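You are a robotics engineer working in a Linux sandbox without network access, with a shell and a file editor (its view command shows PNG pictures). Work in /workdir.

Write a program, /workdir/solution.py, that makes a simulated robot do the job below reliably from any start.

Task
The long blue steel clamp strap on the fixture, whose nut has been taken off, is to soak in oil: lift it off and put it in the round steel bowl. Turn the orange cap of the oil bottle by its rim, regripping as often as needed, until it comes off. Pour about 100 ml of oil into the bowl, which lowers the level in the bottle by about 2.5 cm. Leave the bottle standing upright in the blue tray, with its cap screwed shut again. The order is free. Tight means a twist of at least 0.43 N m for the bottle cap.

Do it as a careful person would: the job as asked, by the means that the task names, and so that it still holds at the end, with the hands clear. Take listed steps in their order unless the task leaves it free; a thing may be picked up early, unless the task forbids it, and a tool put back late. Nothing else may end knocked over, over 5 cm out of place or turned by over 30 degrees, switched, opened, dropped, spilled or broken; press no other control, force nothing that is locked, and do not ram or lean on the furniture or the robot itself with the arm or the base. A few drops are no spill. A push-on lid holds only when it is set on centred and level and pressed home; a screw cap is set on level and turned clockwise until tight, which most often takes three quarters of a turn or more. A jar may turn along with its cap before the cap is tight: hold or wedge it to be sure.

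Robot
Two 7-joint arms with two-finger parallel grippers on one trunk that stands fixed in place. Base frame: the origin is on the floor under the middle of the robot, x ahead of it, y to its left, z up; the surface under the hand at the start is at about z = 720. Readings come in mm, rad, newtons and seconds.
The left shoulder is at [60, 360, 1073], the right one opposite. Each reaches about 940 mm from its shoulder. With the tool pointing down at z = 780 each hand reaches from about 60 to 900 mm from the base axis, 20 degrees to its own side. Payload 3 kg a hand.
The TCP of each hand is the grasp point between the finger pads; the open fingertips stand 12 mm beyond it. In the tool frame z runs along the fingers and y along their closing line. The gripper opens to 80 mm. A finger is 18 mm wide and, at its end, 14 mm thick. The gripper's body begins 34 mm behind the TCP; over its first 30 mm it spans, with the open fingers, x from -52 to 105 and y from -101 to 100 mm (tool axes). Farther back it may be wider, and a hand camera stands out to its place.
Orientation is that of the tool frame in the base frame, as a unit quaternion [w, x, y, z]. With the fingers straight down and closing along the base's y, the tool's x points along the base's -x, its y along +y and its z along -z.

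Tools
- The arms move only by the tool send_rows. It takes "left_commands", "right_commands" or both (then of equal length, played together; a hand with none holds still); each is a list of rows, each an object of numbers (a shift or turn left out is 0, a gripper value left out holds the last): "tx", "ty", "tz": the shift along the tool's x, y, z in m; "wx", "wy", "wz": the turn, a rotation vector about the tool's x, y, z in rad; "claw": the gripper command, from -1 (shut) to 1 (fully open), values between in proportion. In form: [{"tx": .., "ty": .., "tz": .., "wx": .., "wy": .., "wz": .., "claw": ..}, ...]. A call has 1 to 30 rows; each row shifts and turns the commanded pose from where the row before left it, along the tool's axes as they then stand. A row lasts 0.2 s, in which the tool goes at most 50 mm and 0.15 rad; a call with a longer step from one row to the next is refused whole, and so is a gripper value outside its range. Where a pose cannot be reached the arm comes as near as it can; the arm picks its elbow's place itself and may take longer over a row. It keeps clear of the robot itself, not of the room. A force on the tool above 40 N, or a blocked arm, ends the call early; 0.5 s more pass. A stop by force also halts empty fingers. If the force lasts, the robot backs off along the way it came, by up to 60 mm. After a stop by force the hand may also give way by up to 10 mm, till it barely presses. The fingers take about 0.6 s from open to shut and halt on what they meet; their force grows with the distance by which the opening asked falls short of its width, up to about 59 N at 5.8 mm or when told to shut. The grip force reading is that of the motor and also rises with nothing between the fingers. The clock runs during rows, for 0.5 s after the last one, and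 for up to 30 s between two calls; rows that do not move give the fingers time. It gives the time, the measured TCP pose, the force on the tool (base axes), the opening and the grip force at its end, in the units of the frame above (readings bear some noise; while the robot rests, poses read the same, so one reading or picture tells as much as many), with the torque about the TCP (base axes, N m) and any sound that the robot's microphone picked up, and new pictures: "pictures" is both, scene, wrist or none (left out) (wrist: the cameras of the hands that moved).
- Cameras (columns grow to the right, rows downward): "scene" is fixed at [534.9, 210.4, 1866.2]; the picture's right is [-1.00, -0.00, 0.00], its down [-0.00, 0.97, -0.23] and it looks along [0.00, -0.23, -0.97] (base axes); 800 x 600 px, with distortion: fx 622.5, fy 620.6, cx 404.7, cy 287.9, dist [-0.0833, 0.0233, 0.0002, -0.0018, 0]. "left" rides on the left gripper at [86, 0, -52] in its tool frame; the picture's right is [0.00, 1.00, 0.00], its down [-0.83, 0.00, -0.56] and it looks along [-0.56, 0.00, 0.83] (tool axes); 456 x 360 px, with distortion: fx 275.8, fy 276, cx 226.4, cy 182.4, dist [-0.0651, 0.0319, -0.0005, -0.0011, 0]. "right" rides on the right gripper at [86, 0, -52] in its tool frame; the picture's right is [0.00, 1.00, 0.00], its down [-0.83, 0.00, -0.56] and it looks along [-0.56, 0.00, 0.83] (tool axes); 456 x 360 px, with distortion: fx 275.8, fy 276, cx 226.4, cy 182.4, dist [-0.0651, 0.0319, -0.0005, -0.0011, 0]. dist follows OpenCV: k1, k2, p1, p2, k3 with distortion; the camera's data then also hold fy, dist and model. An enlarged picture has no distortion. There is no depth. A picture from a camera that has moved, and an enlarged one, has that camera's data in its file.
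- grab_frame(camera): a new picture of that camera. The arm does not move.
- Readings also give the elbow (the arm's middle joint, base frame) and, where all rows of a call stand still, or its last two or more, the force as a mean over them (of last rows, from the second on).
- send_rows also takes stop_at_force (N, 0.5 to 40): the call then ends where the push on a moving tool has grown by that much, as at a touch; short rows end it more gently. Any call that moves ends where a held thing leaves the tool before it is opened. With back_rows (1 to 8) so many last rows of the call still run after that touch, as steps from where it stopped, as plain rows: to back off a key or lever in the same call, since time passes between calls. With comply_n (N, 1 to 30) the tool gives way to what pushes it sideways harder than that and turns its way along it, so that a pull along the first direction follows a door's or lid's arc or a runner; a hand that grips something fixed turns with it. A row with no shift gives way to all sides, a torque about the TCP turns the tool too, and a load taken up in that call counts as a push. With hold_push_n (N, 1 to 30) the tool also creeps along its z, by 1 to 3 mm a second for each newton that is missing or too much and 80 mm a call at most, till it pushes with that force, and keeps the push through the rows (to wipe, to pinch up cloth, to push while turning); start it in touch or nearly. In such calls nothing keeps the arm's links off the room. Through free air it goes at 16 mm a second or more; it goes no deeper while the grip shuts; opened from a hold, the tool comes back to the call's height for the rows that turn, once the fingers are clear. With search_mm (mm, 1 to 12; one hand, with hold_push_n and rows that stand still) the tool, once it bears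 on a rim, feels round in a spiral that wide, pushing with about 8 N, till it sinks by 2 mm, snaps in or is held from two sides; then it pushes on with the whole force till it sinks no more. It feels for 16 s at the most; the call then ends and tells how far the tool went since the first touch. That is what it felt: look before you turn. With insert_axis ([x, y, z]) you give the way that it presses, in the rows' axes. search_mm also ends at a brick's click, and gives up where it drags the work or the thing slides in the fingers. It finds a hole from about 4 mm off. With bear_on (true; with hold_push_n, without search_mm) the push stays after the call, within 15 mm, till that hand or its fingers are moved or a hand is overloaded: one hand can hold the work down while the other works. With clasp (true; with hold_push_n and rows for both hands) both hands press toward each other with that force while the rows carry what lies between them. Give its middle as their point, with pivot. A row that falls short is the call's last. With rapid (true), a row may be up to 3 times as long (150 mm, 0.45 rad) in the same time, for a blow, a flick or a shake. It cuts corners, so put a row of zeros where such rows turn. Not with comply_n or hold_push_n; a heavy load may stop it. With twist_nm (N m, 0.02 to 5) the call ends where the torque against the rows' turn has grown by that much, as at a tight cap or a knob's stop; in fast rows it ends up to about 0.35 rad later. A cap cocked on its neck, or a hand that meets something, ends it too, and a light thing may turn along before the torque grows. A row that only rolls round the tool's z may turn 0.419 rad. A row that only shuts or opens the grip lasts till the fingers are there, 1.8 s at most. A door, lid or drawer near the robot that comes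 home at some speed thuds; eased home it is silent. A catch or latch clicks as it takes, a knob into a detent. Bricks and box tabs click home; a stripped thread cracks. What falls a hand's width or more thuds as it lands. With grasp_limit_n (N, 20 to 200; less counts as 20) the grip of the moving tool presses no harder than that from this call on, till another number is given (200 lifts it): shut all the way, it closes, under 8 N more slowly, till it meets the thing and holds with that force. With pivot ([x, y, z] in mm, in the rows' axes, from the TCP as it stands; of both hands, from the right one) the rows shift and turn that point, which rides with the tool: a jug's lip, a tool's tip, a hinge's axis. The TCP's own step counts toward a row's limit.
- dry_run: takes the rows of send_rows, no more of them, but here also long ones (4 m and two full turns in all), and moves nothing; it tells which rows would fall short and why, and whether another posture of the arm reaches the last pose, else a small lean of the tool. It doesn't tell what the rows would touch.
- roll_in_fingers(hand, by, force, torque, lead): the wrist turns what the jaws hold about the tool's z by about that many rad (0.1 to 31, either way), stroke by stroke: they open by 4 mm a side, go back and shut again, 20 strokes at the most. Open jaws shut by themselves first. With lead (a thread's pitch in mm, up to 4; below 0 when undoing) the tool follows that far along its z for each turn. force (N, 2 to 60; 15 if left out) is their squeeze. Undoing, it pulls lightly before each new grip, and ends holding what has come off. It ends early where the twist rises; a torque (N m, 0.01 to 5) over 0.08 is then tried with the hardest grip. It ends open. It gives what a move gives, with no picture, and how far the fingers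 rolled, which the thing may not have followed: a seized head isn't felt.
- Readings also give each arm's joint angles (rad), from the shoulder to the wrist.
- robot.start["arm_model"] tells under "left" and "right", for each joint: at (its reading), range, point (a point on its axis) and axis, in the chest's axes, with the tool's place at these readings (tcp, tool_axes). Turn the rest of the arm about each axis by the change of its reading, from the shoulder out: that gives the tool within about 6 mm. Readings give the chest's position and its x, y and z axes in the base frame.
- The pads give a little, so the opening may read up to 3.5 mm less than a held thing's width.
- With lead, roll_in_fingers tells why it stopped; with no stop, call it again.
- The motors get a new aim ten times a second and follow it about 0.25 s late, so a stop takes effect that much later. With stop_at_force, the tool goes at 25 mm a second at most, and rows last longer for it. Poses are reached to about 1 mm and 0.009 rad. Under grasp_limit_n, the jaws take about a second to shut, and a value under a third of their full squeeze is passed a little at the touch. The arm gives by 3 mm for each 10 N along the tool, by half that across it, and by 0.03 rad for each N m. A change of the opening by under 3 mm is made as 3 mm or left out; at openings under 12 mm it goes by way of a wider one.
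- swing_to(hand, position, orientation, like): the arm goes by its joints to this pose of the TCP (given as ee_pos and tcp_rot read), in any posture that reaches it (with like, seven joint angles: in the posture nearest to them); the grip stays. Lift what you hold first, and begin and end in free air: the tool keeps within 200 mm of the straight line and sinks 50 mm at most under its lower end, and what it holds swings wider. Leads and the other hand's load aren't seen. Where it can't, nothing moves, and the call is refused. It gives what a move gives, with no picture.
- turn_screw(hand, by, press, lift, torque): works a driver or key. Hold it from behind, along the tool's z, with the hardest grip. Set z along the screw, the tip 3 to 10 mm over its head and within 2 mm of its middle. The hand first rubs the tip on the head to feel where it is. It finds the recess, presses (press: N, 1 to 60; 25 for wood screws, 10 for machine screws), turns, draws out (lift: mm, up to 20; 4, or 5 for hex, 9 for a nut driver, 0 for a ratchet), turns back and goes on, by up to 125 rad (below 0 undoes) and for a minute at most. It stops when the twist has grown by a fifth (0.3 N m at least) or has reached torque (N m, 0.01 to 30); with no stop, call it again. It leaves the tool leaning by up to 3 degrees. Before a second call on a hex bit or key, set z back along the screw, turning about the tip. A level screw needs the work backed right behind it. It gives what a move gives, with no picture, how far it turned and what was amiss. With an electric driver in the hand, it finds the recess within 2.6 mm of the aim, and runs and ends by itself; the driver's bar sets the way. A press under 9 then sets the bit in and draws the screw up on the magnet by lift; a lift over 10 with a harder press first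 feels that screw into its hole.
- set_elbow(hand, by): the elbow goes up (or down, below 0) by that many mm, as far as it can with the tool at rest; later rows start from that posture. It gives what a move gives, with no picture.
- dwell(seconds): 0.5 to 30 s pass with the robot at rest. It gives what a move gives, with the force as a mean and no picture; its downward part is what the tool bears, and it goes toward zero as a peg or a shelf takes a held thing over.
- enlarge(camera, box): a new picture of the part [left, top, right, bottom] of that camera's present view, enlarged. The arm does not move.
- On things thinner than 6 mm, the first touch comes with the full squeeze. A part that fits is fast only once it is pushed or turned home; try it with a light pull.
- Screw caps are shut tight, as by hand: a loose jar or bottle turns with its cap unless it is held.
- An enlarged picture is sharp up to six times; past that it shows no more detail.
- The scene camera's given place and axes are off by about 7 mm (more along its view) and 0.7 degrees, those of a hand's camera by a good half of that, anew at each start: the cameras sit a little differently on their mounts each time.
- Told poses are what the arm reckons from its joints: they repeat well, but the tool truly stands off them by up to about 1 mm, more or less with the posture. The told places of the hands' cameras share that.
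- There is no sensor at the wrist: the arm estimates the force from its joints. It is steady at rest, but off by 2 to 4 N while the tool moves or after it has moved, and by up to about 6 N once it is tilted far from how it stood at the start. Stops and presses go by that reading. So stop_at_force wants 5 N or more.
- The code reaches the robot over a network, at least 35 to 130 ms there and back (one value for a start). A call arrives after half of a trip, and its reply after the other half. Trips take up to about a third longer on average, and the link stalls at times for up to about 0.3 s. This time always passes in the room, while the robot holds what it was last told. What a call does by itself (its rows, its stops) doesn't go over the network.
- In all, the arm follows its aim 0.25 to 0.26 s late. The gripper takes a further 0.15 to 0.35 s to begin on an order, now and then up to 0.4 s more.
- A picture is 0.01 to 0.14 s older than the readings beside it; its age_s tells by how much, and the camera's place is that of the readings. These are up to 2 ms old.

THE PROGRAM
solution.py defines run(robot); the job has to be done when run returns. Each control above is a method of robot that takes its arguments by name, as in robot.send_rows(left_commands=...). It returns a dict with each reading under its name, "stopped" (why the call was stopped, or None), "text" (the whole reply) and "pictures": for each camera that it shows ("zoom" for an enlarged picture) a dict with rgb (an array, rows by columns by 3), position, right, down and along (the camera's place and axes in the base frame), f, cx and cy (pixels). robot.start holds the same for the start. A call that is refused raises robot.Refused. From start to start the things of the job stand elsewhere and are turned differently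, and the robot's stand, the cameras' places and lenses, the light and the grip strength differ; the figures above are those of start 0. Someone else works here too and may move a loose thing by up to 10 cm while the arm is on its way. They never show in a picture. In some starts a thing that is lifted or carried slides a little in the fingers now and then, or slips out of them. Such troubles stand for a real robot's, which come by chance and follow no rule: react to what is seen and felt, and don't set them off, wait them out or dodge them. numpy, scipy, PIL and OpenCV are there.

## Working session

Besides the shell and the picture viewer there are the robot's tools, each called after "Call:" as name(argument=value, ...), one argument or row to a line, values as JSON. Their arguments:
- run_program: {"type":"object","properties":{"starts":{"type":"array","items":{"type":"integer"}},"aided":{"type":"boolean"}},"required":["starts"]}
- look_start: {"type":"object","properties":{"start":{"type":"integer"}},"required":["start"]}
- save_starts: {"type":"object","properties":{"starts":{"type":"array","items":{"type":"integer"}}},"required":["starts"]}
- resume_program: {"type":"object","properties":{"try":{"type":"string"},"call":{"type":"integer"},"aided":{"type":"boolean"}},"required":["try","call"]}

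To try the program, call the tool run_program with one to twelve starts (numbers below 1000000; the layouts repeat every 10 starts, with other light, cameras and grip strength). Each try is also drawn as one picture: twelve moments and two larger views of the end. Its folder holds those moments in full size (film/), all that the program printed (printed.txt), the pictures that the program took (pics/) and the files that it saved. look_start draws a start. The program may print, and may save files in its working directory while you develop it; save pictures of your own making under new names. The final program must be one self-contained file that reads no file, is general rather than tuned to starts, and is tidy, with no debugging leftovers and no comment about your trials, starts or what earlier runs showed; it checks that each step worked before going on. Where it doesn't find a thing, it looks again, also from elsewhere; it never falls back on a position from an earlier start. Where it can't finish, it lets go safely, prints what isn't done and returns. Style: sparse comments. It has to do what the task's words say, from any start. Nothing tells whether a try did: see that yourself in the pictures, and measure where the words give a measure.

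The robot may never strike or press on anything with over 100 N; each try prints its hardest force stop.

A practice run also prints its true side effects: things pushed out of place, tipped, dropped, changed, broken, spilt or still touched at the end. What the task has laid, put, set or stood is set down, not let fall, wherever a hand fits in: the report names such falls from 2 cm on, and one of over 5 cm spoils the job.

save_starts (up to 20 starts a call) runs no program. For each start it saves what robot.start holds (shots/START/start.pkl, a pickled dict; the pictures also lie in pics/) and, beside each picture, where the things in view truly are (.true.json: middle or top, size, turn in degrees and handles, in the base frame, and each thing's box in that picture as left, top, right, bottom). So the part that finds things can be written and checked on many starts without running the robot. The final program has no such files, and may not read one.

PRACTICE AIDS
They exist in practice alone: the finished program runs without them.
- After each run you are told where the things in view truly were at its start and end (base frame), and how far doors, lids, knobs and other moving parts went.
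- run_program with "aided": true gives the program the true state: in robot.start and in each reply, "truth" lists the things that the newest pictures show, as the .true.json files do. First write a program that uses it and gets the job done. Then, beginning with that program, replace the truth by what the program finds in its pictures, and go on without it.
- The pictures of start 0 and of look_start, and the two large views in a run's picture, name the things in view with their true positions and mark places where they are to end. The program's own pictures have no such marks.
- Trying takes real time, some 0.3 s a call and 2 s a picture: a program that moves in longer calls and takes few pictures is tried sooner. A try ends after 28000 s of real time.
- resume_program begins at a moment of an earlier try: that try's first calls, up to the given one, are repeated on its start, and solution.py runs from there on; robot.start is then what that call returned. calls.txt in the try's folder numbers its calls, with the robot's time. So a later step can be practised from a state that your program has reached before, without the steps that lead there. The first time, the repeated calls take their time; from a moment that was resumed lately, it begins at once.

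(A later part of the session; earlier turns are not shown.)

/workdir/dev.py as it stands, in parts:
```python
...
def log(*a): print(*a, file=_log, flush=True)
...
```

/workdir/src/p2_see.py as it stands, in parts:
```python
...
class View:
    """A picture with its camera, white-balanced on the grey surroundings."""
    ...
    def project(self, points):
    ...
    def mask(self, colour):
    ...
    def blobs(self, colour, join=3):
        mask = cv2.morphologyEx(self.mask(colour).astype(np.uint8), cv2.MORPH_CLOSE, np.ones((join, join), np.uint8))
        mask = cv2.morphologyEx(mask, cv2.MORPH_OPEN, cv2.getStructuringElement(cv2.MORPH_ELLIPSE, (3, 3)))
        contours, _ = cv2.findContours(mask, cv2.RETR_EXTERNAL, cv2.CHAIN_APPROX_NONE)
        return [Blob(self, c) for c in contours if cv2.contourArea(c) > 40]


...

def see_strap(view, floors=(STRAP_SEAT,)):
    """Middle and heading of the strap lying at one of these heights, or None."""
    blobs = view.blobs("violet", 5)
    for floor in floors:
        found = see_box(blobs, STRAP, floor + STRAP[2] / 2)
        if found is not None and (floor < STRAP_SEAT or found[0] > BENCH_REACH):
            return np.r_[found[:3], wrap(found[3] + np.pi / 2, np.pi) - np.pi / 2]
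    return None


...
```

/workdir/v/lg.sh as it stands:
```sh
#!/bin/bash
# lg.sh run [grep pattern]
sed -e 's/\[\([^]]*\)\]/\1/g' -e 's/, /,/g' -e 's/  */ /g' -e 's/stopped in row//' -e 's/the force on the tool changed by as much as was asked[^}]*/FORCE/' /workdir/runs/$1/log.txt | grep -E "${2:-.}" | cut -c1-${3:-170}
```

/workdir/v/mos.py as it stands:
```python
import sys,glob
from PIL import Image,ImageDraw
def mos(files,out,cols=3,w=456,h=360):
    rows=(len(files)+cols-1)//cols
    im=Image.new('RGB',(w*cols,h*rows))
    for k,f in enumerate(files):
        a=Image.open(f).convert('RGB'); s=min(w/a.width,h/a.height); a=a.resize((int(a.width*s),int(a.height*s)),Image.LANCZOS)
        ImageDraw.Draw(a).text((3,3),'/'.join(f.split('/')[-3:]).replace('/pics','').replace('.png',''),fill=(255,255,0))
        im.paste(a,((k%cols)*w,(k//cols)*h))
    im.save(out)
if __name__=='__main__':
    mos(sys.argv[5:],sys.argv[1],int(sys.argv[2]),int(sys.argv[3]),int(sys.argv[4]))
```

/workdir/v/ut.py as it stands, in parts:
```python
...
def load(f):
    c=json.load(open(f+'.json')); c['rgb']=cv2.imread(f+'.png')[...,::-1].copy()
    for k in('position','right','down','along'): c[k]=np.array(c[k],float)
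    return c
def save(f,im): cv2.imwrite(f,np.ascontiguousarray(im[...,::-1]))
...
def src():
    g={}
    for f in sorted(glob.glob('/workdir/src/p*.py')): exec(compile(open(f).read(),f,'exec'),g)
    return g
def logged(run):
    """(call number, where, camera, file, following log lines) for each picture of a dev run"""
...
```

Call:
run_program(
  starts=[0,21,22,23,24,25,26,27,28,29,20],
  aided=true,
)

```text
start 0: the program ran to its end; ended at 302 s after 119 calls; force stops 0; side effects: none; picture: runs/011_start0/film.png
truly, at the start (base frame, mm): long stop strap middle [839.0, 120.0, 950.0], turned -79.0 degrees; rinse bowl middle [426.0, 147.0, 760.0], turned 173.0 degrees; way oil bottle middle [404.0, -33.0, 814.0], turned 90.0 degrees; nut tray top [340.0, -175.0, 724.0], turned -34.0 degrees; bottle cap middle [404.0, -33.0, 903.0], turned 90.0 degrees; spanner middle [503.0, -150.0, 725.0], turned -78.0 degrees; chip brush middle [643.0, -170.0, 728.0], turned -98.0 degrees; hardware tray middle [340.0, -175.0, 735.0], turned -34.0 degrees
truly, at the end (base frame, mm): long stop strap middle [422.0, 148.0, 734.0], turned 140.0 degrees; rinse bowl middle [426.0, 147.0, 760.0], turned 173.0 degrees; way oil bottle middle [339.0, -181.0, 818.0], turned 90.0 degrees; nut tray top [340.0, -175.0, 724.0], turned -34.0 degrees

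start 21: the program ran to its end; ended at 388 s after 148 calls; force stops 0; side effects: none; picture: runs/011_start21/film.png
truly, at the start (base frame, mm): long stop strap middle [839.0, 120.0, 950.0], turned -79.0 degrees; rinse bowl middle [302.0, 174.0, 760.0], turned 22.0 degrees; way oil bottle middle [308.0, -84.0, 814.0], turned 53.0 degrees; nut tray top [304.0, -245.0, 724.0], turned -86.0 degrees; bottle cap middle [308.0, -84.0, 903.0], turned 53.0 degrees; chip brush middle [577.0, -170.0, 728.0], turned -98.0 degrees; front left clamp stud middle [845.0, 88.0, 948.0], turned -79.0 degrees; spanner middle [437.0, -150.0, 725.0], turned -78.0 degrees
truly, at the end (base frame, mm): rinse bowl middle [302.0, 174.0, 760.0], turned 22.0 degrees; way oil bottle middle [303.0, -247.0, 818.0], turned 68.0 degrees; nut tray top [304.0, -245.0, 724.0], turned -86.0 degrees; bottle cap middle [303.0, -247.0, 907.0], turned -39.0 degrees

start 22: the program ran to its end; ended at 370 s after 144 calls; force stops 0; side effects: none; picture: runs/011_start22/film.png
truly, at the start (base frame, mm): long stop strap middle [939.0, 270.0, 950.0], turned -79.0 degrees; rinse bowl middle [482.0, 356.0, 760.0], turned 121.0 degrees; way oil bottle middle [421.0, 41.0, 814.0], turned -163.0 degrees; nut tray top [394.0, -267.0, 724.0], turned 155.0 degrees; bottle cap middle [421.0, 41.0, 903.0], turned -163.0 degrees
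truly, at the end (base frame, mm): long stop strap middle [481.0, 356.0, 734.0], turned -160.0 degrees; rinse bowl middle [482.0, 356.0, 760.0], turned 121.0 degrees; way oil bottle middle [393.0, -271.0, 818.0], turned -165.0 degrees; nut tray top [394.0, -267.0, 724.0], turned 155.0 degrees; bottle cap middle [393.0, -271.0, 907.0], turned 101.0 degrees

start 23: the program ran to its end; ended at 322 s after 123 calls; force stops 0; side effects: none; picture: runs/011_start23/film.png
truly, at the start (base frame, mm): long stop strap middle [839.0, 20.0, 950.0], turned -79.0 degrees; rinse bowl middle [311.0, 8.0, 760.0], turned 173.0 degrees; way oil bottle middle [366.0, -226.0, 814.0], turned 68.0 degrees; nut tray top [361.0, -627.0, 724.0], turned 176.0 degrees; bottle cap middle [366.0, -226.0, 903.0], turned 68.0 degrees
truly, at the end (base frame, mm): long stop strap middle [309.0, 7.0, 734.0], turned 120.0 degrees; rinse bowl middle [311.0, 8.0, 760.0], turned 173.0 degrees; way oil bottle middle [362.0, -630.0, 818.0], turned 70.0 degrees; nut tray top [361.0, -627.0, 724.0], turned 176.0 degrees; bottle cap middle [362.0, -630.0, 907.0], turned -26.0 degrees; hardware tray middle [361.0, -627.0, 735.0], turned 176.0 degrees

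start 24: the program ran to its end; ended at 344 s after 128 calls; force stops 0; side effects: none; picture: runs/011_start24/film.png
truly, at the start (base frame, mm): long stop strap middle [839.0, 120.0, 950.0], turned -79.0 degrees; rinse bowl middle [461.0, 163.0, 760.0], turned 71.0 degrees; way oil bottle middle [253.0, 98.0, 814.0], turned -133.0 degrees; nut tray top [411.0, -406.0, 724.0], turned 108.0 degrees; bottle cap middle [253.0, 98.0, 903.0], turned -133.0 degrees; front left clamp stud middle [845.0, 88.0, 948.0], turned -79.0 degrees; ball-nose milling tool middle [675.0, 154.0, 750.0], turned 8.0 degrees
truly, at the end (base frame, mm): long stop strap middle [458.0, 165.0, 734.0], turned 140.0 degrees; rinse bowl middle [461.0, 163.0, 760.0], turned 71.0 degrees; way oil bottle middle [409.0, -413.0, 818.0], turned -148.0 degrees; nut tray top [411.0, -406.0, 724.0], turned 108.0 degrees; bottle cap middle [409.0, -413.0, 908.0], turned -75.0 degrees

start 25: the program ran to its end; ended at 320 s after 125 calls; force stops 0; side effects: none; picture: runs/011_start25/film.png
truly, at the start (base frame, mm): long stop strap middle [839.0, 20.0, 950.0], turned -79.0 degrees; rinse bowl middle [388.0, 211.0, 760.0], turned 25.0 degrees; way oil bottle middle [346.0, -95.0, 814.0], turned 155.0 degrees; nut tray top [407.0, -336.0, 724.0], turned 22.0 degrees; bottle cap middle [346.0, -95.0, 903.0], turned 155.0 degrees; front left clamp stud middle [845.0, -12.0, 948.0], turned -79.0 degrees
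truly, at the end (base frame, mm): rinse bowl middle [388.0, 211.0, 760.0], turned 25.0 degrees; way oil bottle middle [413.0, -344.0, 818.0], turned 142.0 degrees; nut tray top [407.0, -336.0, 724.0], turned 22.0 degrees; bottle cap middle [413.0, -344.0, 907.0], turned 41.0 degrees

start 26: the program ran to its end; ended at 356 s after 133 calls; force stops 0; side effects: none; picture: runs/011_start26/film.png
truly, at the start (base frame, mm): long stop strap middle [839.0, 70.0, 950.0], turned -79.0 degrees; rinse bowl middle [343.0, 35.0, 760.0], turned -146.0 degrees; way oil bottle middle [299.0, -250.0, 814.0], turned 143.0 degrees; nut tray top [287.0, -673.0, 724.0], turned 154.0 degrees; bottle cap middle [299.0, -250.0, 903.0], turned 143.0 degrees; front left clamp stud middle [845.0, 38.0, 948.0], turned -79.0 degrees
truly, at the end (base frame, mm): rinse bowl middle [343.0, 35.0, 760.0], turned -146.0 degrees; way oil bottle middle [283.0, -672.0, 818.0], turned 118.0 degrees; nut tray top [287.0, -673.0, 724.0], turned 154.0 degrees; bottle cap middle [283.0, -672.0, 907.0], turned -169.0 degrees; hardware tray middle [287.0, -673.0, 735.0], turned 154.0 degrees

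start 27: the program ran to its end; ended at 340 s after 126 calls; force stops 0; side effects: none; picture: runs/011_start27/film.png
truly, at the start (base frame, mm): long stop strap middle [839.0, 20.0, 950.0], turned -79.0 degrees; rinse bowl middle [382.0, 255.0, 760.0], turned -148.0 degrees; way oil bottle middle [457.0, -127.0, 814.0], turned -11.0 degrees; nut tray top [396.0, -382.0, 724.0], turned 157.0 degrees; bottle cap middle [457.0, -127.0, 903.0], turned -11.0 degrees
truly, at the end (base frame, mm): rinse bowl middle [382.0, 255.0, 760.0], turned -148.0 degrees; way oil bottle middle [395.0, -386.0, 818.0], turned -15.0 degrees; nut tray top [396.0, -382.0, 724.0], turned 157.0 degrees; bottle cap middle [395.0, -386.0, 907.0], turned 104.0 degrees

start 28: the program ran to its end; ended at 45 s after 21 calls; force stops 0; side effects: none; picture: runs/011_start28/film.png
truly, at the start (base frame, mm): long stop strap middle [839.0, 70.0, 950.0], turned -79.0 degrees; rinse bowl middle [307.0, 270.0, 760.0], turned -19.0 degrees; way oil bottle middle [249.0, -17.0, 814.0], turned -162.0 degrees; nut tray top [280.0, -254.0, 724.0], turned 179.0 degrees; bottle cap middle [249.0, -17.0, 903.0], turned -162.0 degrees; front left clamp stud middle [845.0, 38.0, 948.0], turned -79.0 degrees; chip brush middle [566.0, -220.0, 728.0], turned -98.0 degrees; spanner middle [427.0, -200.0, 725.0], turned -78.0 degrees; ball-nose milling tool middle [675.0, 104.0, 750.0], turned 8.0 degrees
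truly, at the end (base frame, mm): long stop strap middle [839.0, 70.0, 950.0], turned -79.0 degrees; rinse bowl middle [307.0, 270.0, 760.0], turned -19.0 degrees; way oil bottle middle [249.0, -17.0, 814.0], turned -162.0 degrees; nut tray top [280.0, -254.0, 724.0], turned 179.0 degrees; bottle cap middle [249.0, -17.0, 903.0], turned -162.0 degrees
Stopped: the left arm has no free way to the strap.

start 29: the program ran to its end; ended at 337 s after 118 calls; force stops 0; side effects: none; picture: runs/011_start29/film.png
truly, at the start (base frame, mm): long stop strap middle [839.0, 120.0, 950.0], turned -79.0 degrees; rinse bowl middle [322.0, 109.0, 760.0], turned 170.0 degrees; way oil bottle middle [321.0, -121.0, 814.0], turned 31.0 degrees; nut tray top [351.0, -352.0, 724.0], turned -140.0 degrees; front left clamp stud middle [845.0, 88.0, 948.0], turned -79.0 degrees; bottle cap middle [321.0, -121.0, 903.0], turned 31.0 degrees
truly, at the end (base frame, mm): rinse bowl middle [321.0, 109.0, 760.0], turned 170.0 degrees; way oil bottle middle [352.0, -354.0, 818.0], turned 0.0 degrees; nut tray top [351.0, -352.0, 724.0], turned -140.0 degrees; bottle cap middle [352.0, -354.0, 907.0], turned -105.0 degrees

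start 20: the program ran to its end; ended at 316 s after 120 calls; force stops 0; side effects: way oil is still touched; way oil/cap is still touched; picture: runs/011_start20/film.png
truly, at the start (base frame, mm): long stop strap middle [839.0, 120.0, 950.0], turned -79.0 degrees; rinse bowl middle [426.0, 147.0, 760.0], turned 173.0 degrees; way oil bottle middle [404.0, -33.0, 814.0], turned 90.0 degrees; nut tray top [340.0, -175.0, 724.0], turned -34.0 degrees; front left clamp stud middle [845.0, 88.0, 948.0], turned -79.0 degrees; bottle cap middle [404.0, -33.0, 903.0], turned 90.0 degrees; front right flange nut middle [942.0, -403.0, 971.0], turned -79.0 degrees; tyre mould segment middle [1019.0, -132.0, 1006.0], turned -79.0 degrees
truly, at the end (base frame, mm): long stop strap middle [421.0, 145.0, 734.0], turned 160.0 degrees; rinse bowl middle [425.0, 147.0, 760.0], turned 173.0 degrees; way oil bottle middle [403.0, -34.0, 814.0], turned 95.0 degrees; bottle cap middle [432.0, -106.0, 847.0], turned 65.0 degrees; hardware tray middle [340.0, -175.0, 735.0], turned -34.0 degrees; spanner middle [503.0, -150.0, 725.0], turned -78.0 degrees; chip brush middle [643.0, -170.0, 728.0], turned -98.0 degrees; ball-nose milling tool middle [675.0, 154.0, 750.0], turned 8.0 degrees
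Stopped: the cap was not seen on the held bottle.
```

```bash
cd /workdir && cat > v/sum.sh <<'E'
#!/bin/bash
# sum.sh prefix : exceptions, levels, rolls per run
for d in /workdir/runs/$1_start*; do r=$(basename $d); echo "== $r lv: $(grep see_level $d/log.txt | awk '{printf "%.1f ", $2}') rolls: $(grep -o "fingers rolled': [-0-9.]*" $d/log.txt | awk '{printf "%.2f ", $3}')"; grep '!!' $d/log.txt | grep -v 'strap was not where' | cut -c1-110 | uniq -f2 -c; grep -A20 Traceback $d/log.txt | tail -4; done
E
chmod +x v/sum.sh; v/sum.sh 011
```

```text
== 011_start0 lv: 86.3 86.2 67.8 67.8 61.3 61.1  rolls: -5.41 4.62 0.04 
== 011_start20 lv: 96.1 96.1 80.4 80.5 74.7 74.7 71.1 71.0  rolls: -5.58 11.03 
      9 !! 104 Again the cap was not seen on the held bottle
== 011_start21 lv: 97.6 97.6 77.5 77.5 73.0 72.9 74.3 74.3 73.3 73.3  rolls: -8.03 4.54 0.04 
      1 !! 96 Again the oil's level could not be read
== 011_start22 lv: 95.0 94.9 75.9 75.8 77.8 77.7 70.4 70.3  rolls: -5.76 4.29 0.04 
      1 !! 20 Again the strap was not seen from close by
      1 !! 92 Again the oil's level could not be read
== 011_start23 lv: 96.7 96.6 80.6 80.6 73.2 73.2 72.4 72.3  rolls: -5.41 4.45 0.04 
== 011_start24 lv: 90.5 90.5 73.2 73.2 68.7 68.6 66.3 66.3  rolls: -6.46 4.57 0.02 
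== 011_start25 lv: 95.1 95.1 76.2 76.2 69.4 69.3  rolls: -5.24 4.38 0.02 
== 011_start26 lv: 78.6 78.6 62.0 61.9 55.3 55.2 54.7 54.8 54.4 54.4  rolls: -5.93 4.50 0.02 
== 011_start27 lv: 94.7 94.7 77.0 77.0 71.3 71.4 69.5 69.6  rolls: -6.11 9.60 0.04 
== 011_start28 lv:  rolls: 
      1 !! 21 NoWay the left arm has no free way to the strap
== 011_start29 lv: 84.5 84.5 70.0 70.0 60.1 59.9  rolls: -8.03 4.28 0.04 
```

View /workdir/runs/011_start20/film.png

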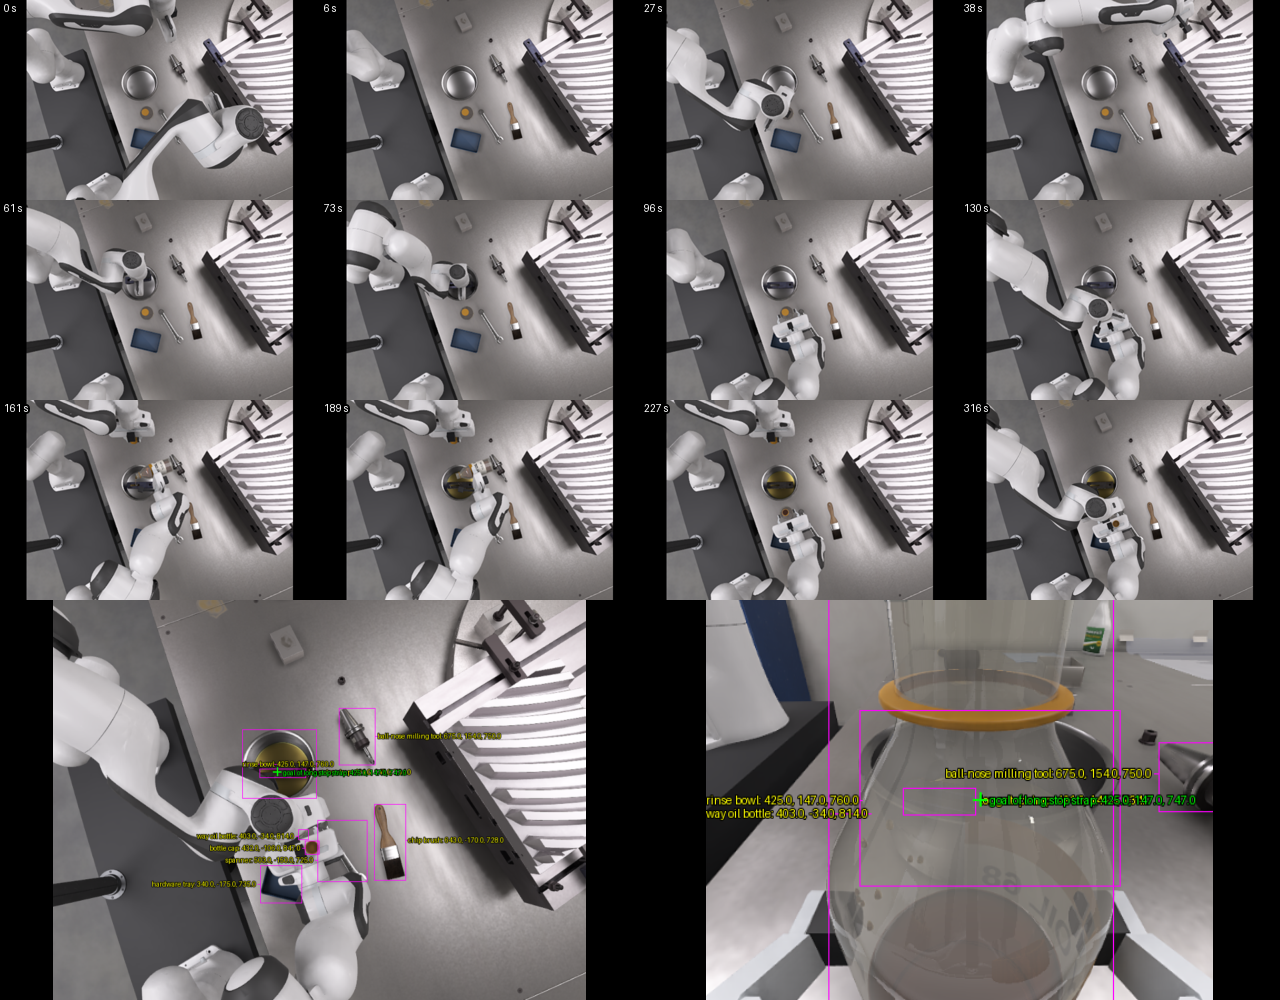

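```bash
cd /workdir && v/lg.sh 011_start20 'close_bottle|TRUE cap|see_ring|see_part' 250 | tail -42 | head -28; echo; v/lg.sh 011_start27 'seat_cap|TRUE cap|see_ring|see_part|roll_cap' 250 | tail -24 | head -16; grep -n "roll_in_fingers" runs/011_start20/calls.txt | cut -c1-400
```

```text
 see_part 515.1 151.3 991.1
 see_part 514.8 151.4 991.3
 see_part 514.8 151.5 991.3
 see_part 516.5 151.9 991.4
 see_part 516.5 152. 991.4
91 222 close_bottle>rest_bottle>hover_bottle>go send r 404.3,-40.3,918.8 o 72.8 F 6,1,-2 
92 close_bottle>rest_bottle>stand_bottle>measure_hold PIC right
 see_part 405.1 -34. 988.9
93 223 close_bottle>rest_bottle>stand_bottle send r 402.7,-40.3,865.6 o 72.8 F 5,1,-3 
94 227 close_bottle>rest_bottle>stand_bottle send r 402.9,-40.0,819.9 o 72.8 F 7,1,-2 {'stopped': " 14 (right hand): FORCE}
95 228 close_bottle>rest_bottle send r 403.0,-40.0,820.0 o 80.0 F 7,1,1 
96 229 close_bottle>rest_bottle send r 402.9,-40.0,820.0 o 72.6 F 7,2,1 
97 233 close_bottle>seat_cap>over_neck>go send l 403.4,-33.6,962.2 o 34.4 F 0,1,-1 
 TRUE cap 404,-34,958 -89.0 0
98 close_bottle>seat_cap PIC left
 see_part 403.5 -36.7 962.9
 see_ring 403. -34.3 890.1
99 235 close_bottle>seat_cap send l 403.2,-31.8,938.2 o 34.4 F 0,-1,0 
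 TRUE cap 403,-32,934 -89.0 0
100 237 close_bottle>seat_cap send l 403.0,-31.3,919.9 o 34.4 F 0,1,1 {'stopped': " 8 (left hand): FORCE}
 TRUE cap 403,-31,916 -90.0 0
101 304 close_bottle>seat_cap>roll_cap roll l 404.1,-34.6,918.7 o 53.2 F -1,1,-1 {'stopped': 'the twist at the wrist rose to the torque asked for','fingers rolled': 11.03,'strokes': 6}
 TRUE cap 433,-106,847 65.0 180
102 306 close_bottle>seat_cap send l 404.7,-34.4,968.8 o 53.2 F 0,1,0 
103 308 close_bottle>grip_cap>over_neck>go send l 403.2,-34.1,962.4 o 53.2 F -1,1,0 
104 close_bottle>grip_cap PIC left
105 310 close_bottle>grip_cap>over_neck>go send l 403.4,-34.3,962.7 o 53.2 F -2,0,-1 
106 close_bottle>grip_cap PIC left

 see_part 290.6 260.7 990.2
 see_part 290.6 260.7 990.2
 see_part 458.8 -125.7 990.2
96 233 close_bottle>seat_cap>over_neck>go send l 457.7,-99.7,1089.5 o 34.2 F 0,0,0 
 TRUE cap 456,-101,1084 -65.0 1
97 235 close_bottle>seat_cap>over_neck>go send l 456.4,-124.6,962.9 o 34.2 F 0,-1,0 
 TRUE cap 455,-126,958 -58.0 0
98 close_bottle>seat_cap PIC left
 see_part 455.4 -124.5 963.2
 see_ring 457.1 -128.9 890.4
99 237 close_bottle>seat_cap send l 458.8,-129.4,938.8 o 34.2 F 0,0,0 
 TRUE cap 457,-131,934 -58.0 0
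100 239 close_bottle>seat_cap send l 458.5,-128.3,920.6 o 34.2 F -1,-1,-1 {'stopped': " 8 (left hand): FORCE}
 TRUE cap 457,-130,915 -58.0 0
101 280 close_bottle>seat_cap>roll_cap roll l 457.4,-129.3,916.1 o 52.5 F 0,-2,0 {'stopped': 'the twist at the wrist rose to the torque asked for','fingers rolled': 9.599,'strokes': 5}
 TRUE cap 458,-129,904 107.0 0
53:53 130.5 s roll_in_fingers
101:101 304.1 s roll_in_fingers
```

```bash
cd /workdir && cat > v/t_held.py <<'E'
import sys,re; sys.path.insert(0,'v')
from ut import *
g=src(); globals().update(g)
np.set_printoptions(precision=1,suppress=True,linewidth=200)
ims=[]
for run in sys.argv[1:]:
    L=[x for x in logged(run) if x[1] in('open_bottle','close_bottle>seat_cap')]
    for x in L:
        v=View(load(x[3])); im=np.clip(v.rgb,0,255).astype(np.uint8)
        for b in v.blobs('orange'):
            for p in b.contour[:,0]: im[p[1],p[0]]=(0,0,255)
        ims.append(cv2.resize(im[120:,98:358],None,fx=1.7,fy=1.7))
save('/tmp/m.png',np.vstack([np.hstack(ims[i:i+4]) for i in range(0,len(ims)-3,4)]))
E
python3 v/t_held.py 011_start20 011_start27 011_start21 011_start24
for r in 011_start{0,20,21,22,23,24,25,26,27,29}; do echo "$r $(v/lg.sh $r '' 200 | grep -B3 -A2 -E ' (open_bottle|close_bottle>seat_cap) PIC' | grep -E 'send|see_|TRUE cap' | sed -e 's/.*send l/TCP/' -e 's/ o .*//' | tr '\n' ' ')"; done
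```

```text
011_start0  TRUE cap 405,-33,923 40.0 1 TCP 404.5,-34.8,972.5  TRUE cap 406,-33,969 40.0 1  see_part 405.1 -34.1 976.4 TCP 474.2,275.4,1033.8 88 207 close_bottle>rest_bottle send r 403.4,-40.7,821.0 TCP 404.2,-33.6,962.2  TRUE cap 405,-34,958 -93.0 0  see_part 404.6 -34.7 965.9  see_ring 401.8 -35.9 890.5 
011_start20  TRUE cap 405,-33,923 51.0 1 TCP 404.4,-33.3,972.7  TRUE cap 405,-33,969 51.0 1  see_part 405.9 -31.6 973.8 TCP 476.3,286.9,1037.2 96 229 close_bottle>rest_bottle send r 402.9,-40.0,820.0 TCP 403.4,-33.6,962.2  TRUE cap 404,-34,958 -89.0 0  see_part 403.5 -36.7 962.9  see_ring 403. -34.3 890.1 
011_start21  TRUE cap 307,-85,925 143.0 1 TCP 307.3,-84.0,973.2  TRUE cap 307,-84,969 143.0 1  see_part 308.4 -83.1 975.9 TCP 406.7,236.5,1031.0 118 280 close_bottle>rest_bottle send r 310.9,-91.6,820.4 TCP 307.9,-84.5,962.4  TRUE cap 308,-85,957 -137.0 0  see_part 306.7 -83.6 963.9  see_ring 306.2 -85.1 890.6 
011_start22  TRUE cap 422,41,924 162.0 0 TCP 422.1,41.4,972.9  TRUE cap 422,41,969 162.0 0  see_part 422.3 42. 978.  TCP 527.9,481.2,1034.4 114 271 close_bottle>rest_bottle send r 421.0,33.3,817.9 TCP 422.0,41.3,963.1  TRUE cap 422,41,958 12.0 0  see_part 422.4 40.7 966.9  see_ring 421.5 38.5 890.6 
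011_start23  TRUE cap 366,-226,923 15.0 0 TCP 366.9,-225.6,973.2  TRUE cap 366,-226,969 15.0 0  see_part 366.4 -226.3 975.8 TCP 363.1,151.2,1036.8 93 223 close_bottle>rest_bottle send r 367.5,-234.0,817.6 TCP 366.3,-227.9,962.7  TRUE cap 366,-227,958 -100.0 0  see_part 366.2 -228.6 965.   see_ring 366.1 -226.7 890.5 
011_start24  TRUE cap 254,99,924 -123.0 0 TCP 253.7,99.5,973.4  TRUE cap 254,99,969 -123.0 0  see_part 254.3 99. 977.  TCP 491.2,240.3,1021.9  TRUE cap 284,123,1085 -171.0 3 TCP 254.4,100.0,963.1  TRUE cap 254,99,959 -152.0 1  see_part 254. 99.5 966.9  see_ring 252.2 95.8 890.8 
011_start25  TRUE cap 346,-95,924 96.0 1 TCP 345.5,-95.3,973.4  TRUE cap 345,-95,969 96.0 1  see_part 344.7 -95.4 978.9 TCP 442.1,355.8,1037.4 95 223 close_bottle>rest_bottle>hold_bottle send r 350.4,-107.2,818.8 TCP 348.2,-101.4,962.0  TRUE cap 348,-101,956 -24.0 0  see_part 348.9 -101.1 965.3  see_ring 350.7 -101.5 890.9 
011_start26  TRUE cap 300,-249,924 110.0 0 TCP 300.7,-249.6,972.2  TRUE cap 301,-250,968 110.0 0  see_part 301.1 -250.2 975.9 TCP 394.3,180.8,1037.4 TCP 298.7,-249.3,963.0  TRUE cap 299,-249,959 145.0 0  see_part 299.6 -249.6 966.4  see_ring 299. -249.9 890.7 
011_start27  TRUE cap 457,-127,924 -22.0 1 TCP 456.9,-126.3,973.1  TRUE cap 457,-127,968 -22.0 1  see_part 456.3 -124.8 974.1 TCP 440.5,273.9,1022.4  TRUE cap 456,-101,1084 -65.0 1 TCP 456.4,-124.6,962.9  TRUE cap 455,-126,958 -58.0 0  see_part 455.4 -124.5 963.2  see_ring 457.1 -128.9 890.4 
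011_start29  TRUE cap 322,-120,925 117.0 0 TCP 322.6,-119.3,973.7  TRUE cap 322,-120,970 117.0 0  see_part 323.5 -118. 976.3 TCP 424.0,176.6,1031.2 88 230 close_bottle>rest_bottle send r 323.1,-126.7,818.4 TCP 321.8,-119.7,961.5  TRUE cap 321,-120,958 -163.0 0  see_part 321.5 -118.8 964.4  see_ring 320.7 -121.2 890.4 
```

View /tmp/m.png

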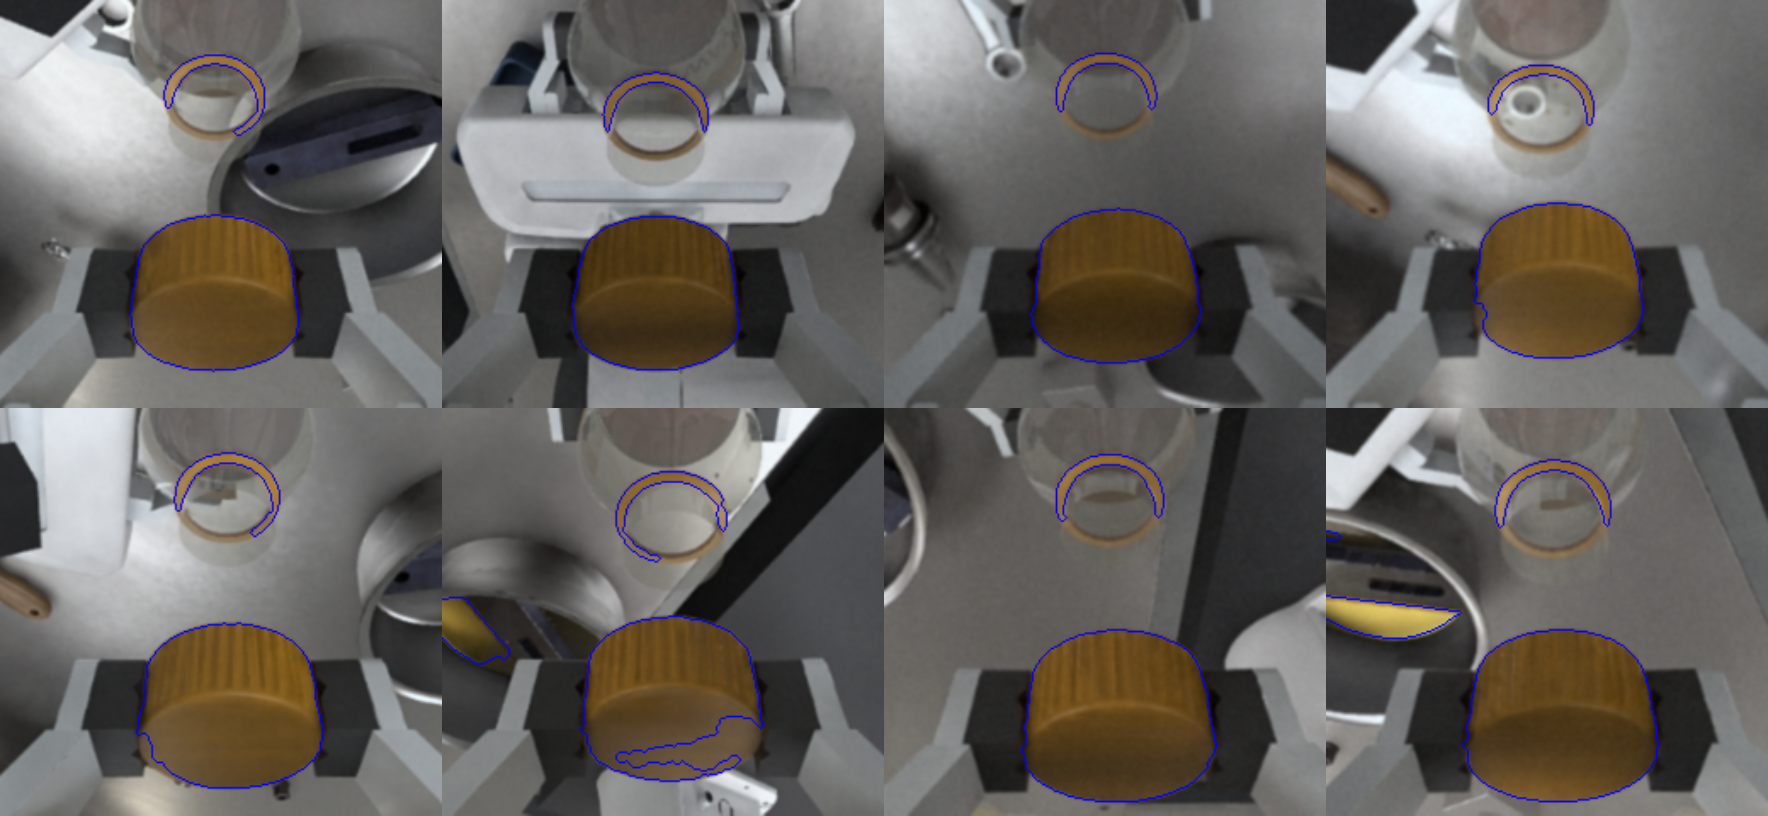

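```bash
cd /workdir && for r in 011_start{0,20,21,22,23,24,25,26,27,29}; do echo "$r $(grep -o 'foot \[.*\]' runs/$r/log.txt | tr -s ' ' | tr '\n' ' ')"; done; v/lg.sh 011_start21 '' 130 | awk '$1+0>=60 && $1+0<=112 {s=1} $1+0>112 {s=0} s' | grep -E 'TRUE bottle|see_part|see_level|!!|send r|tip' | sed -e 's/ o .*F/ F/' | awk '!/see_part/ || !seen[$0]++'
```

```text
011_start0 foot [-100.2 1.1 7.1] foot [-100.4 0.2 6.7] 
011_start20 foot [-98.7 -0.4 6.3] foot [-98.7 -1. 5.5] foot [-98.8 -1.9 5.9] 
011_start21 foot [-98.6 0.2 8.9] foot [-98.7 -1.9 8. ] foot [-98.2 -0.7 6.9] 
011_start22 foot [-100.3 0.5 8.3] foot [-99.8 1.1 8.4] 
011_start23 foot [-97.6 0.3 5.8] foot [-97.9 0.1 5. ] foot [-98.1 -0.3 5.3] 
011_start24 foot [-99.6 2. 8.3] foot [-99.3 1.4 9.2] foot [-99.4 0.9 8.1] 
011_start25 foot [-99. 0.1 7.2] foot [-99.2 0.4 7.4] 
011_start26 foot [-97.6 1.4 7.1] foot [-97.6 1.6 8.5] foot [-97.4 0.4 8.1] foot [-97.3 1.8 7.5] 
011_start27 foot [-98.9 -0.1 6.2] foot [-99.8 0.2 7. ] foot [-100. 2.5 6.3] 
011_start29 foot [-97.8 1.1 6.8] foot [-97.8 -0.2 6.3] 
61 161 pour>lift_bottle send r 310.7,-89.6,830.8 F 0,-3,-5 
 TRUE bottle 308,-84,826 53.0 0
62 164 pour>lift_bottle send r 311.4,-89.8,918.4 F 0,-1,-6 
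 TRUE bottle 308,-84,914 53.0 0
63 170 pour>to_bowl>go send r 388.2,217.5,920.3 F 1,-2,-5 
 TRUE bottle 384,224,915 48.0 1
 see_part 383.7 224.9 992.2
 see_level 97.61504429848497
 see_part 383.6 224.9 992.2
 see_level 97.59997042680405
 tip -1.0,378.43,70.0 foot -98.6 0.2 8.9 flow 0.0100
67 177 pour>tip send r 388.4,217.9,919.8 F 1,-2,-3 
 TRUE bottle 388,227,918 81.0 75
68 pour>tip PIC left
69 179 pour>tip send r 388.0,218.0,920.2 F 1,-3,-6 
 TRUE bottle 388,227,920 104.0 85
70 187 pour>tip dwel r 388.2,217.8,920.4 F 1,-3,-5 
71 192 pour>tip send r 387.8,217.4,919.9 F 2,-2,-6 
 TRUE bottle 384,224,915 48.0 1
 see_part 382.4 224.1 991.7
 see_level 77.45613466184356
 see_level 77.47501647762112
 tip -1.0,297.862,19.432 foot -98.7 -1.9 8. flow 0.0133
75 199 pour>tip send r 388.1,217.9,919.3 F 1,-3,-2 
 TRUE bottle 389,230,918 84.0 78
76 pour>tip PIC left
77 201 pour>tip send r 387.4,217.3,920.0 F -1,-2,-4 
 TRUE bottle 389,229,919 106.0 86
78 203 pour>tip dwel r 387.3,217.4,920.0 F -1,-2,-4 
79 208 pour>tip send r 388.4,217.4,919.5 F 0,-2,-4 
 TRUE bottle 383,226,912 46.0 1
 see_part 383.2 226.3 989.9
 see_level 72.99880895915891
 see_part 383.3 226.3 989.9
 see_level 72.94187735601449
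83 216 pour>oil_left>rest_bottle>hover_bottle>go send r 314.4,-91.1,921.0 F 2,-2,-5 
 TRUE bottle 308,-84,914 61.0 1
 see_part 307. -83.1 990.9
85 217 pour>oil_left>rest_bottle>stand_bottle send r 315.5,-92.4,865.6 F 0,-1,-4 
 TRUE bottle 308,-86,859 61.0 1
86 221 pour>oil_left>rest_bottle>stand_bottle send r 316.0,-92.9,821.7 FORCE}
 TRUE bottle 309,-86,815 61.0 1
87 222 pour>oil_left>rest_bottle send r 315.7,-92.8,821.6 F 0,-2,-1 
88 224 pour>oil_left>rest_bottle>leave_bottle send r 365.3,-142.6,821.7 F 1,-1,-1 
89 226 pour>oil_left>rest_bottle>leave_bottle send r 380.0,-155.9,961.1 F 1,0,-1 
90 228 pour>oil_left>rest_bottle>hold_bottle>go send r 362.8,-180.6,952.8 F 1,-2,0 
92 230 pour>oil_left>rest_bottle>hold_bottle send r 350.9,-159.7,888.6 F 1,-3,0 
94 232 pour>oil_left>rest_bottle>hold_bottle send r 342.5,-145.2,816.8 F 1,0,-1 
95 236 pour>oil_left>rest_bottle>hold_bottle send r 312.3,-93.3,818.5 F 2,-2,-2 
96 238 pour>oil_left>rest_bottle>hold_bottle send r 312.6,-93.3,818.6 F 3,-2,-2 
!! 96 Again the oil's level could not be read
 TRUE bottle 309,-88,814 61.0 0
99 241 pour>lift_bottle send r 312.0,-93.6,830.6 F 1,-2,-4 
 TRUE bottle 309,-88,826 61.0 0
100 243 pour>lift_bottle send r 311.9,-93.1,918.9 F -1,-4,-6 
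 TRUE bottle 309,-87,914 61.0 0
101 249 pour>to_bowl>go send r 387.7,218.0,919.8 F 1,-3,-3 
 TRUE bottle 384,224,915 61.0 0
 see_part 384.1 223. 992.2
 see_level 74.30397717715731
 see_part 384. 223. 992.2
 see_level 74.30589696444848
 tip -1.0,285.22,6.79 foot -98.2 -0.7 6.9 flow 0.0080
105 256 pour>tip send r 387.7,218.3,919.5 F 2,-2,-2 
 TRUE bottle 388,226,919 103.0 80
106 pour>tip PIC left
107 258 pour>tip send r 387.6,217.5,920.3 F 1,-2,-5 
 TRUE bottle 388,225,920 114.0 87
108 259 pour>tip dwel r 387.6,217.6,920.3 F 1,-2,-5 
109 264 pour>tip send r 388.2,217.1,919.5 F 0,-1,-4 
 TRUE bottle 385,223,915 61.0 1
 see_part 384.2 221.5 991.6
 see_level 73.31617859749075
 see_part 384.4 221.5 991.6
 see_level 73.31710347970686
```

```bash
cd /workdir && v/lg.sh 011_start28 'strap' 150; v/lg.sh 011_start22 'strap' 150 | head -16;  for r in 010_start1{0..9} 011_start{0,20,21,22,23,24,25,26,27,28,29}; do echo "$r $(grep see_strap runs/$r/log.txt | head -3 | sed -e 's/see_strap//' | tr -s ' ' | tr '\n' ' ')"; done; python3 - <<'E'
import sys; sys.path.insert(0,'v')
from ut import *
fs=[]
for r in ('011_start28','011_start22'):
    fs+=[x[3]+'.png' for x in logged(r) if 'lift_strap' in x[1]][:1]+[x[3]+'.png' for x in logged(r) if x[2]=='scene'][:1]
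import subprocess
subprocess.run(['python3','v/mos.py','/tmp/m.png','2','640','480']+fs)
E
```

```text
 TRUE strap 839,70,950 -79.0 0
 see_strap None
 see_strap 1119.1 409.9 949.7 -163.2
!! 21 NoWay the left arm has no free way to the strap
 TRUE strap 939,270,950 -79.0 0
 see_strap 934. 274.8 950. -78.4
19 38 soak_strap>lift_strap>go send l 879.9,367.8,1060.2 o 79.9 F -1,2,2 
20 soak_strap>lift_strap PIC left
 see_strap None
!! 20 Again the strap was not seen from close by
21 43 soak_strap>park>go send l 373.7,574.4,1149.8 o 79.9 F 1,0,1 
22 soak_strap>search PIC scene
 see_strap 934. 274.8 950. -78.3
23 49 soak_strap>lift_strap>go send l 879.6,365.4,1060.2 o 79.9 F -2,2,3 
24 soak_strap>lift_strap PIC left
 see_strap 939.7 270.8 950.1 -78.6
!! 24 Again the strap was not where it had been seen
25 52 soak_strap>lift_strap>go send l 885.9,362.5,1060.6 o 79.9 F 0,2,2 
26 soak_strap>lift_strap PIC left
 see_strap 938.8 270.7 950.2 -78.5
010_start10  [856.7 125.8 950. -80.5]  [839. 119.2 949.7 -78.3]  [838.6 119.1 949.6 -78.4] 
010_start11  [852.1 111.6 950. -80.7]  [839.5 118.7 949.6 -78.4]  [839.9 119. 949.8 -78.4] 
010_start12  [935.1 269.2 950. -79.3]  [939. 269.8 950.3 -78.7]  None 
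010_start13  [838.9 26. 950. -78.9]  [839.1 19.4 950. -78.7]  [838.9 19. 950. -78.3] 
010_start14  [832.1 116.1 950. -79.9]  [838.1 118.8 949.6 -78.8]  [838. 118.5 950.2 -78.7] 
010_start15  [837.9 4.2 950. -79.4]  [838.3 18.6 949.6 -78.7]  [839.1 19.4 949.9 -78.5] 
010_start16  [839.9 79.6 949.9 -79.9]  [839.4 68.4 949.9 -78.8]  [839.6 68.5 949.7 -78.8] 
010_start17  [840.7 17. 950. -78.6]  [840.3 19.2 950.6 -78.4]  None 
010_start18  [829.6 56.6 949.9 -80. ]  [839. 68.5 950.8 -78.8]  [838.8 67.5 950.9 -78.7] 
010_start19  [834.3 118.7 950. -78.5]  [839.6 119.2 950.5 -78.4]  None 
011_start0  [847.1 112.1 950. -79.3]  [839.5 117.8 949.7 -78.5]  [838.6 117.6 949.5 -78.5] 
011_start20  [850.1 126.1 949.9 -79.6]  [839. 119.1 949.2 -78.8]  [838.8 119.2 949. -78.9] 
011_start21  [835.6 100.2 950. -80.9]  [838.1 119. 949.3 -78.7]  [837.9 119.2 949.3 -78.6] 
011_start22  [934. 274.8 950. -78.4]  None  [934. 274.8 950. -78.3] 
011_start23  [840.1 19.2 950. -79.5]  [840.1 18.3 949.9 -78.6]  _in True 
011_start24  [826.6 119.8 950. -79.7]  [838.9 118.9 949.7 -78.9]  [838.8 119.3 949.5 -78.7] 
011_start25  [846.5 28.1 950. -80.2]  [839.7 19.8 950.4 -78.5]  [839.7 19.7 950.6 -78.5] 
011_start26  [849.3 66.2 950. -79.5]  [838.7 69.3 949.8 -78.8]  [838.9 68.7 949.7 -78.9] 
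011_start27  [840.8 3.6 950. -79.1]  [839.5 19.4 949.1 -78.4]  [839.3 18.6 949.1 -78.3] 
011_start28  None  [1119.1 409.9 949.7 -163.2] 
011_start29  [822.5 113.7 950. -80. ]  [839. 120.1 949.3 -78.9]  [839. 120.3 949.2 -78.9] 
```

View /tmp/m.png

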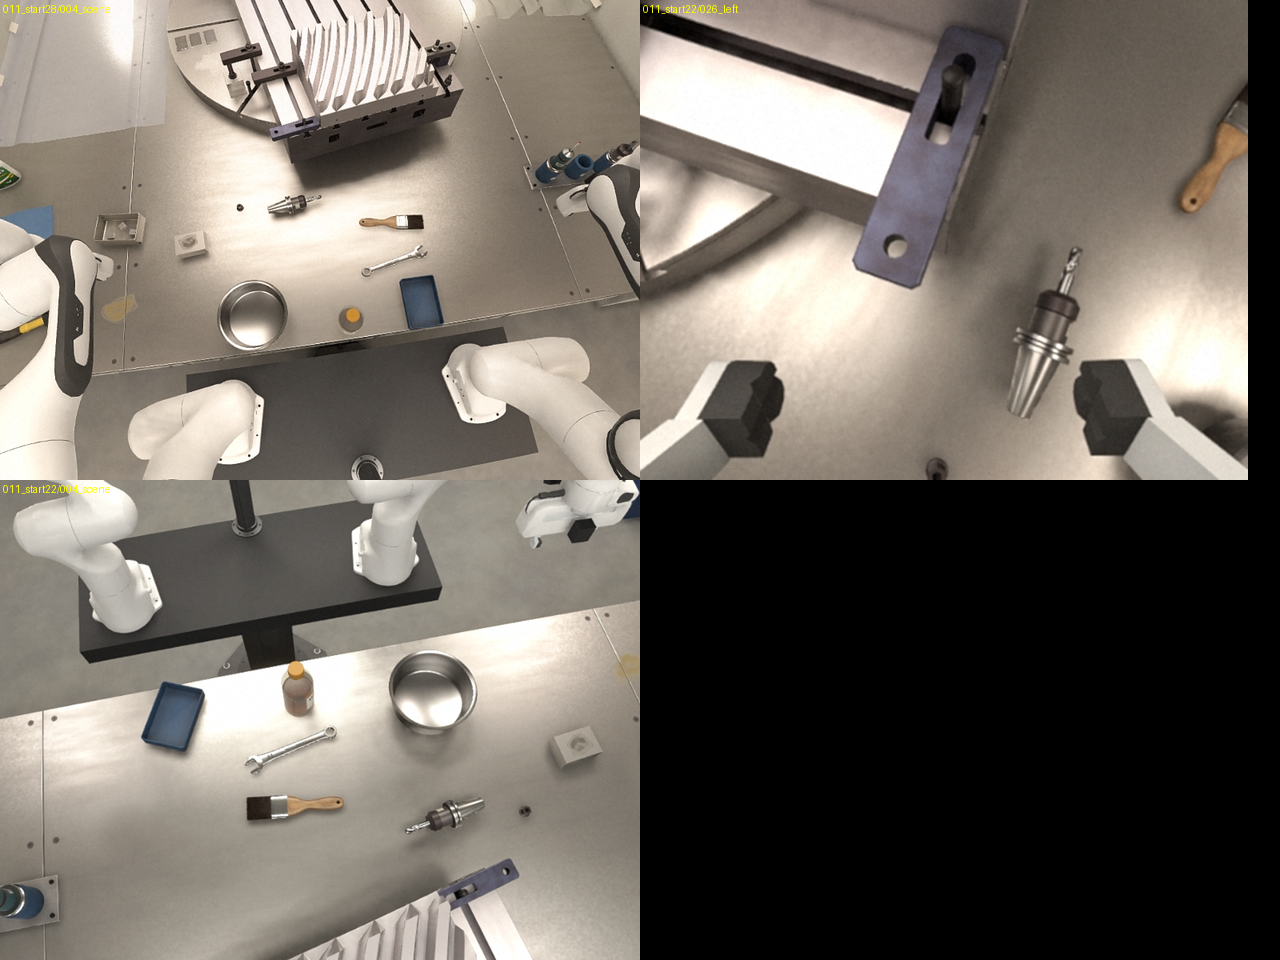

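```bash
cd /workdir && python3 - <<'E'
import sys; sys.path.insert(0,'v')
from ut import *
g=src(); globals().update(g)
ims=[]
L=logged('011_start28'); 
sel=[([x for x in L if x[2]=='scene'][0],(839,70,950)),([x for x in L if 'search' in x[1] and x[2]!='scene'][0],None),([x for x in logged('011_start22') if 'lift_strap' in x[1]][0],None)]
for x,c in sel:
    v=View(load(x[3])); im=np.clip(v.rgb,0,255).astype(np.uint8); m=v.mask('violet')
    r,gg,b=np.moveaxis(v.rgb,2,0); s=np.clip((b-(r+gg)/2)/(r+gg+b+20)*1500,0,255).astype(np.uint8)
    o=im.copy(); o[m]=(255,0,255)
    row=[im,o,np.dstack([s]*3)]
    if c: 
        p=v.project(np.array(c,float)).astype(int); row=[cv2.resize(i[p[1]-60:p[1]+60,p[0]-76:p[0]+76],(456,360)) for i in row]
    ims.append(np.hstack(row))
save('/tmp/m.png',np.vstack(ims))
E
```

```text
(no output)
```

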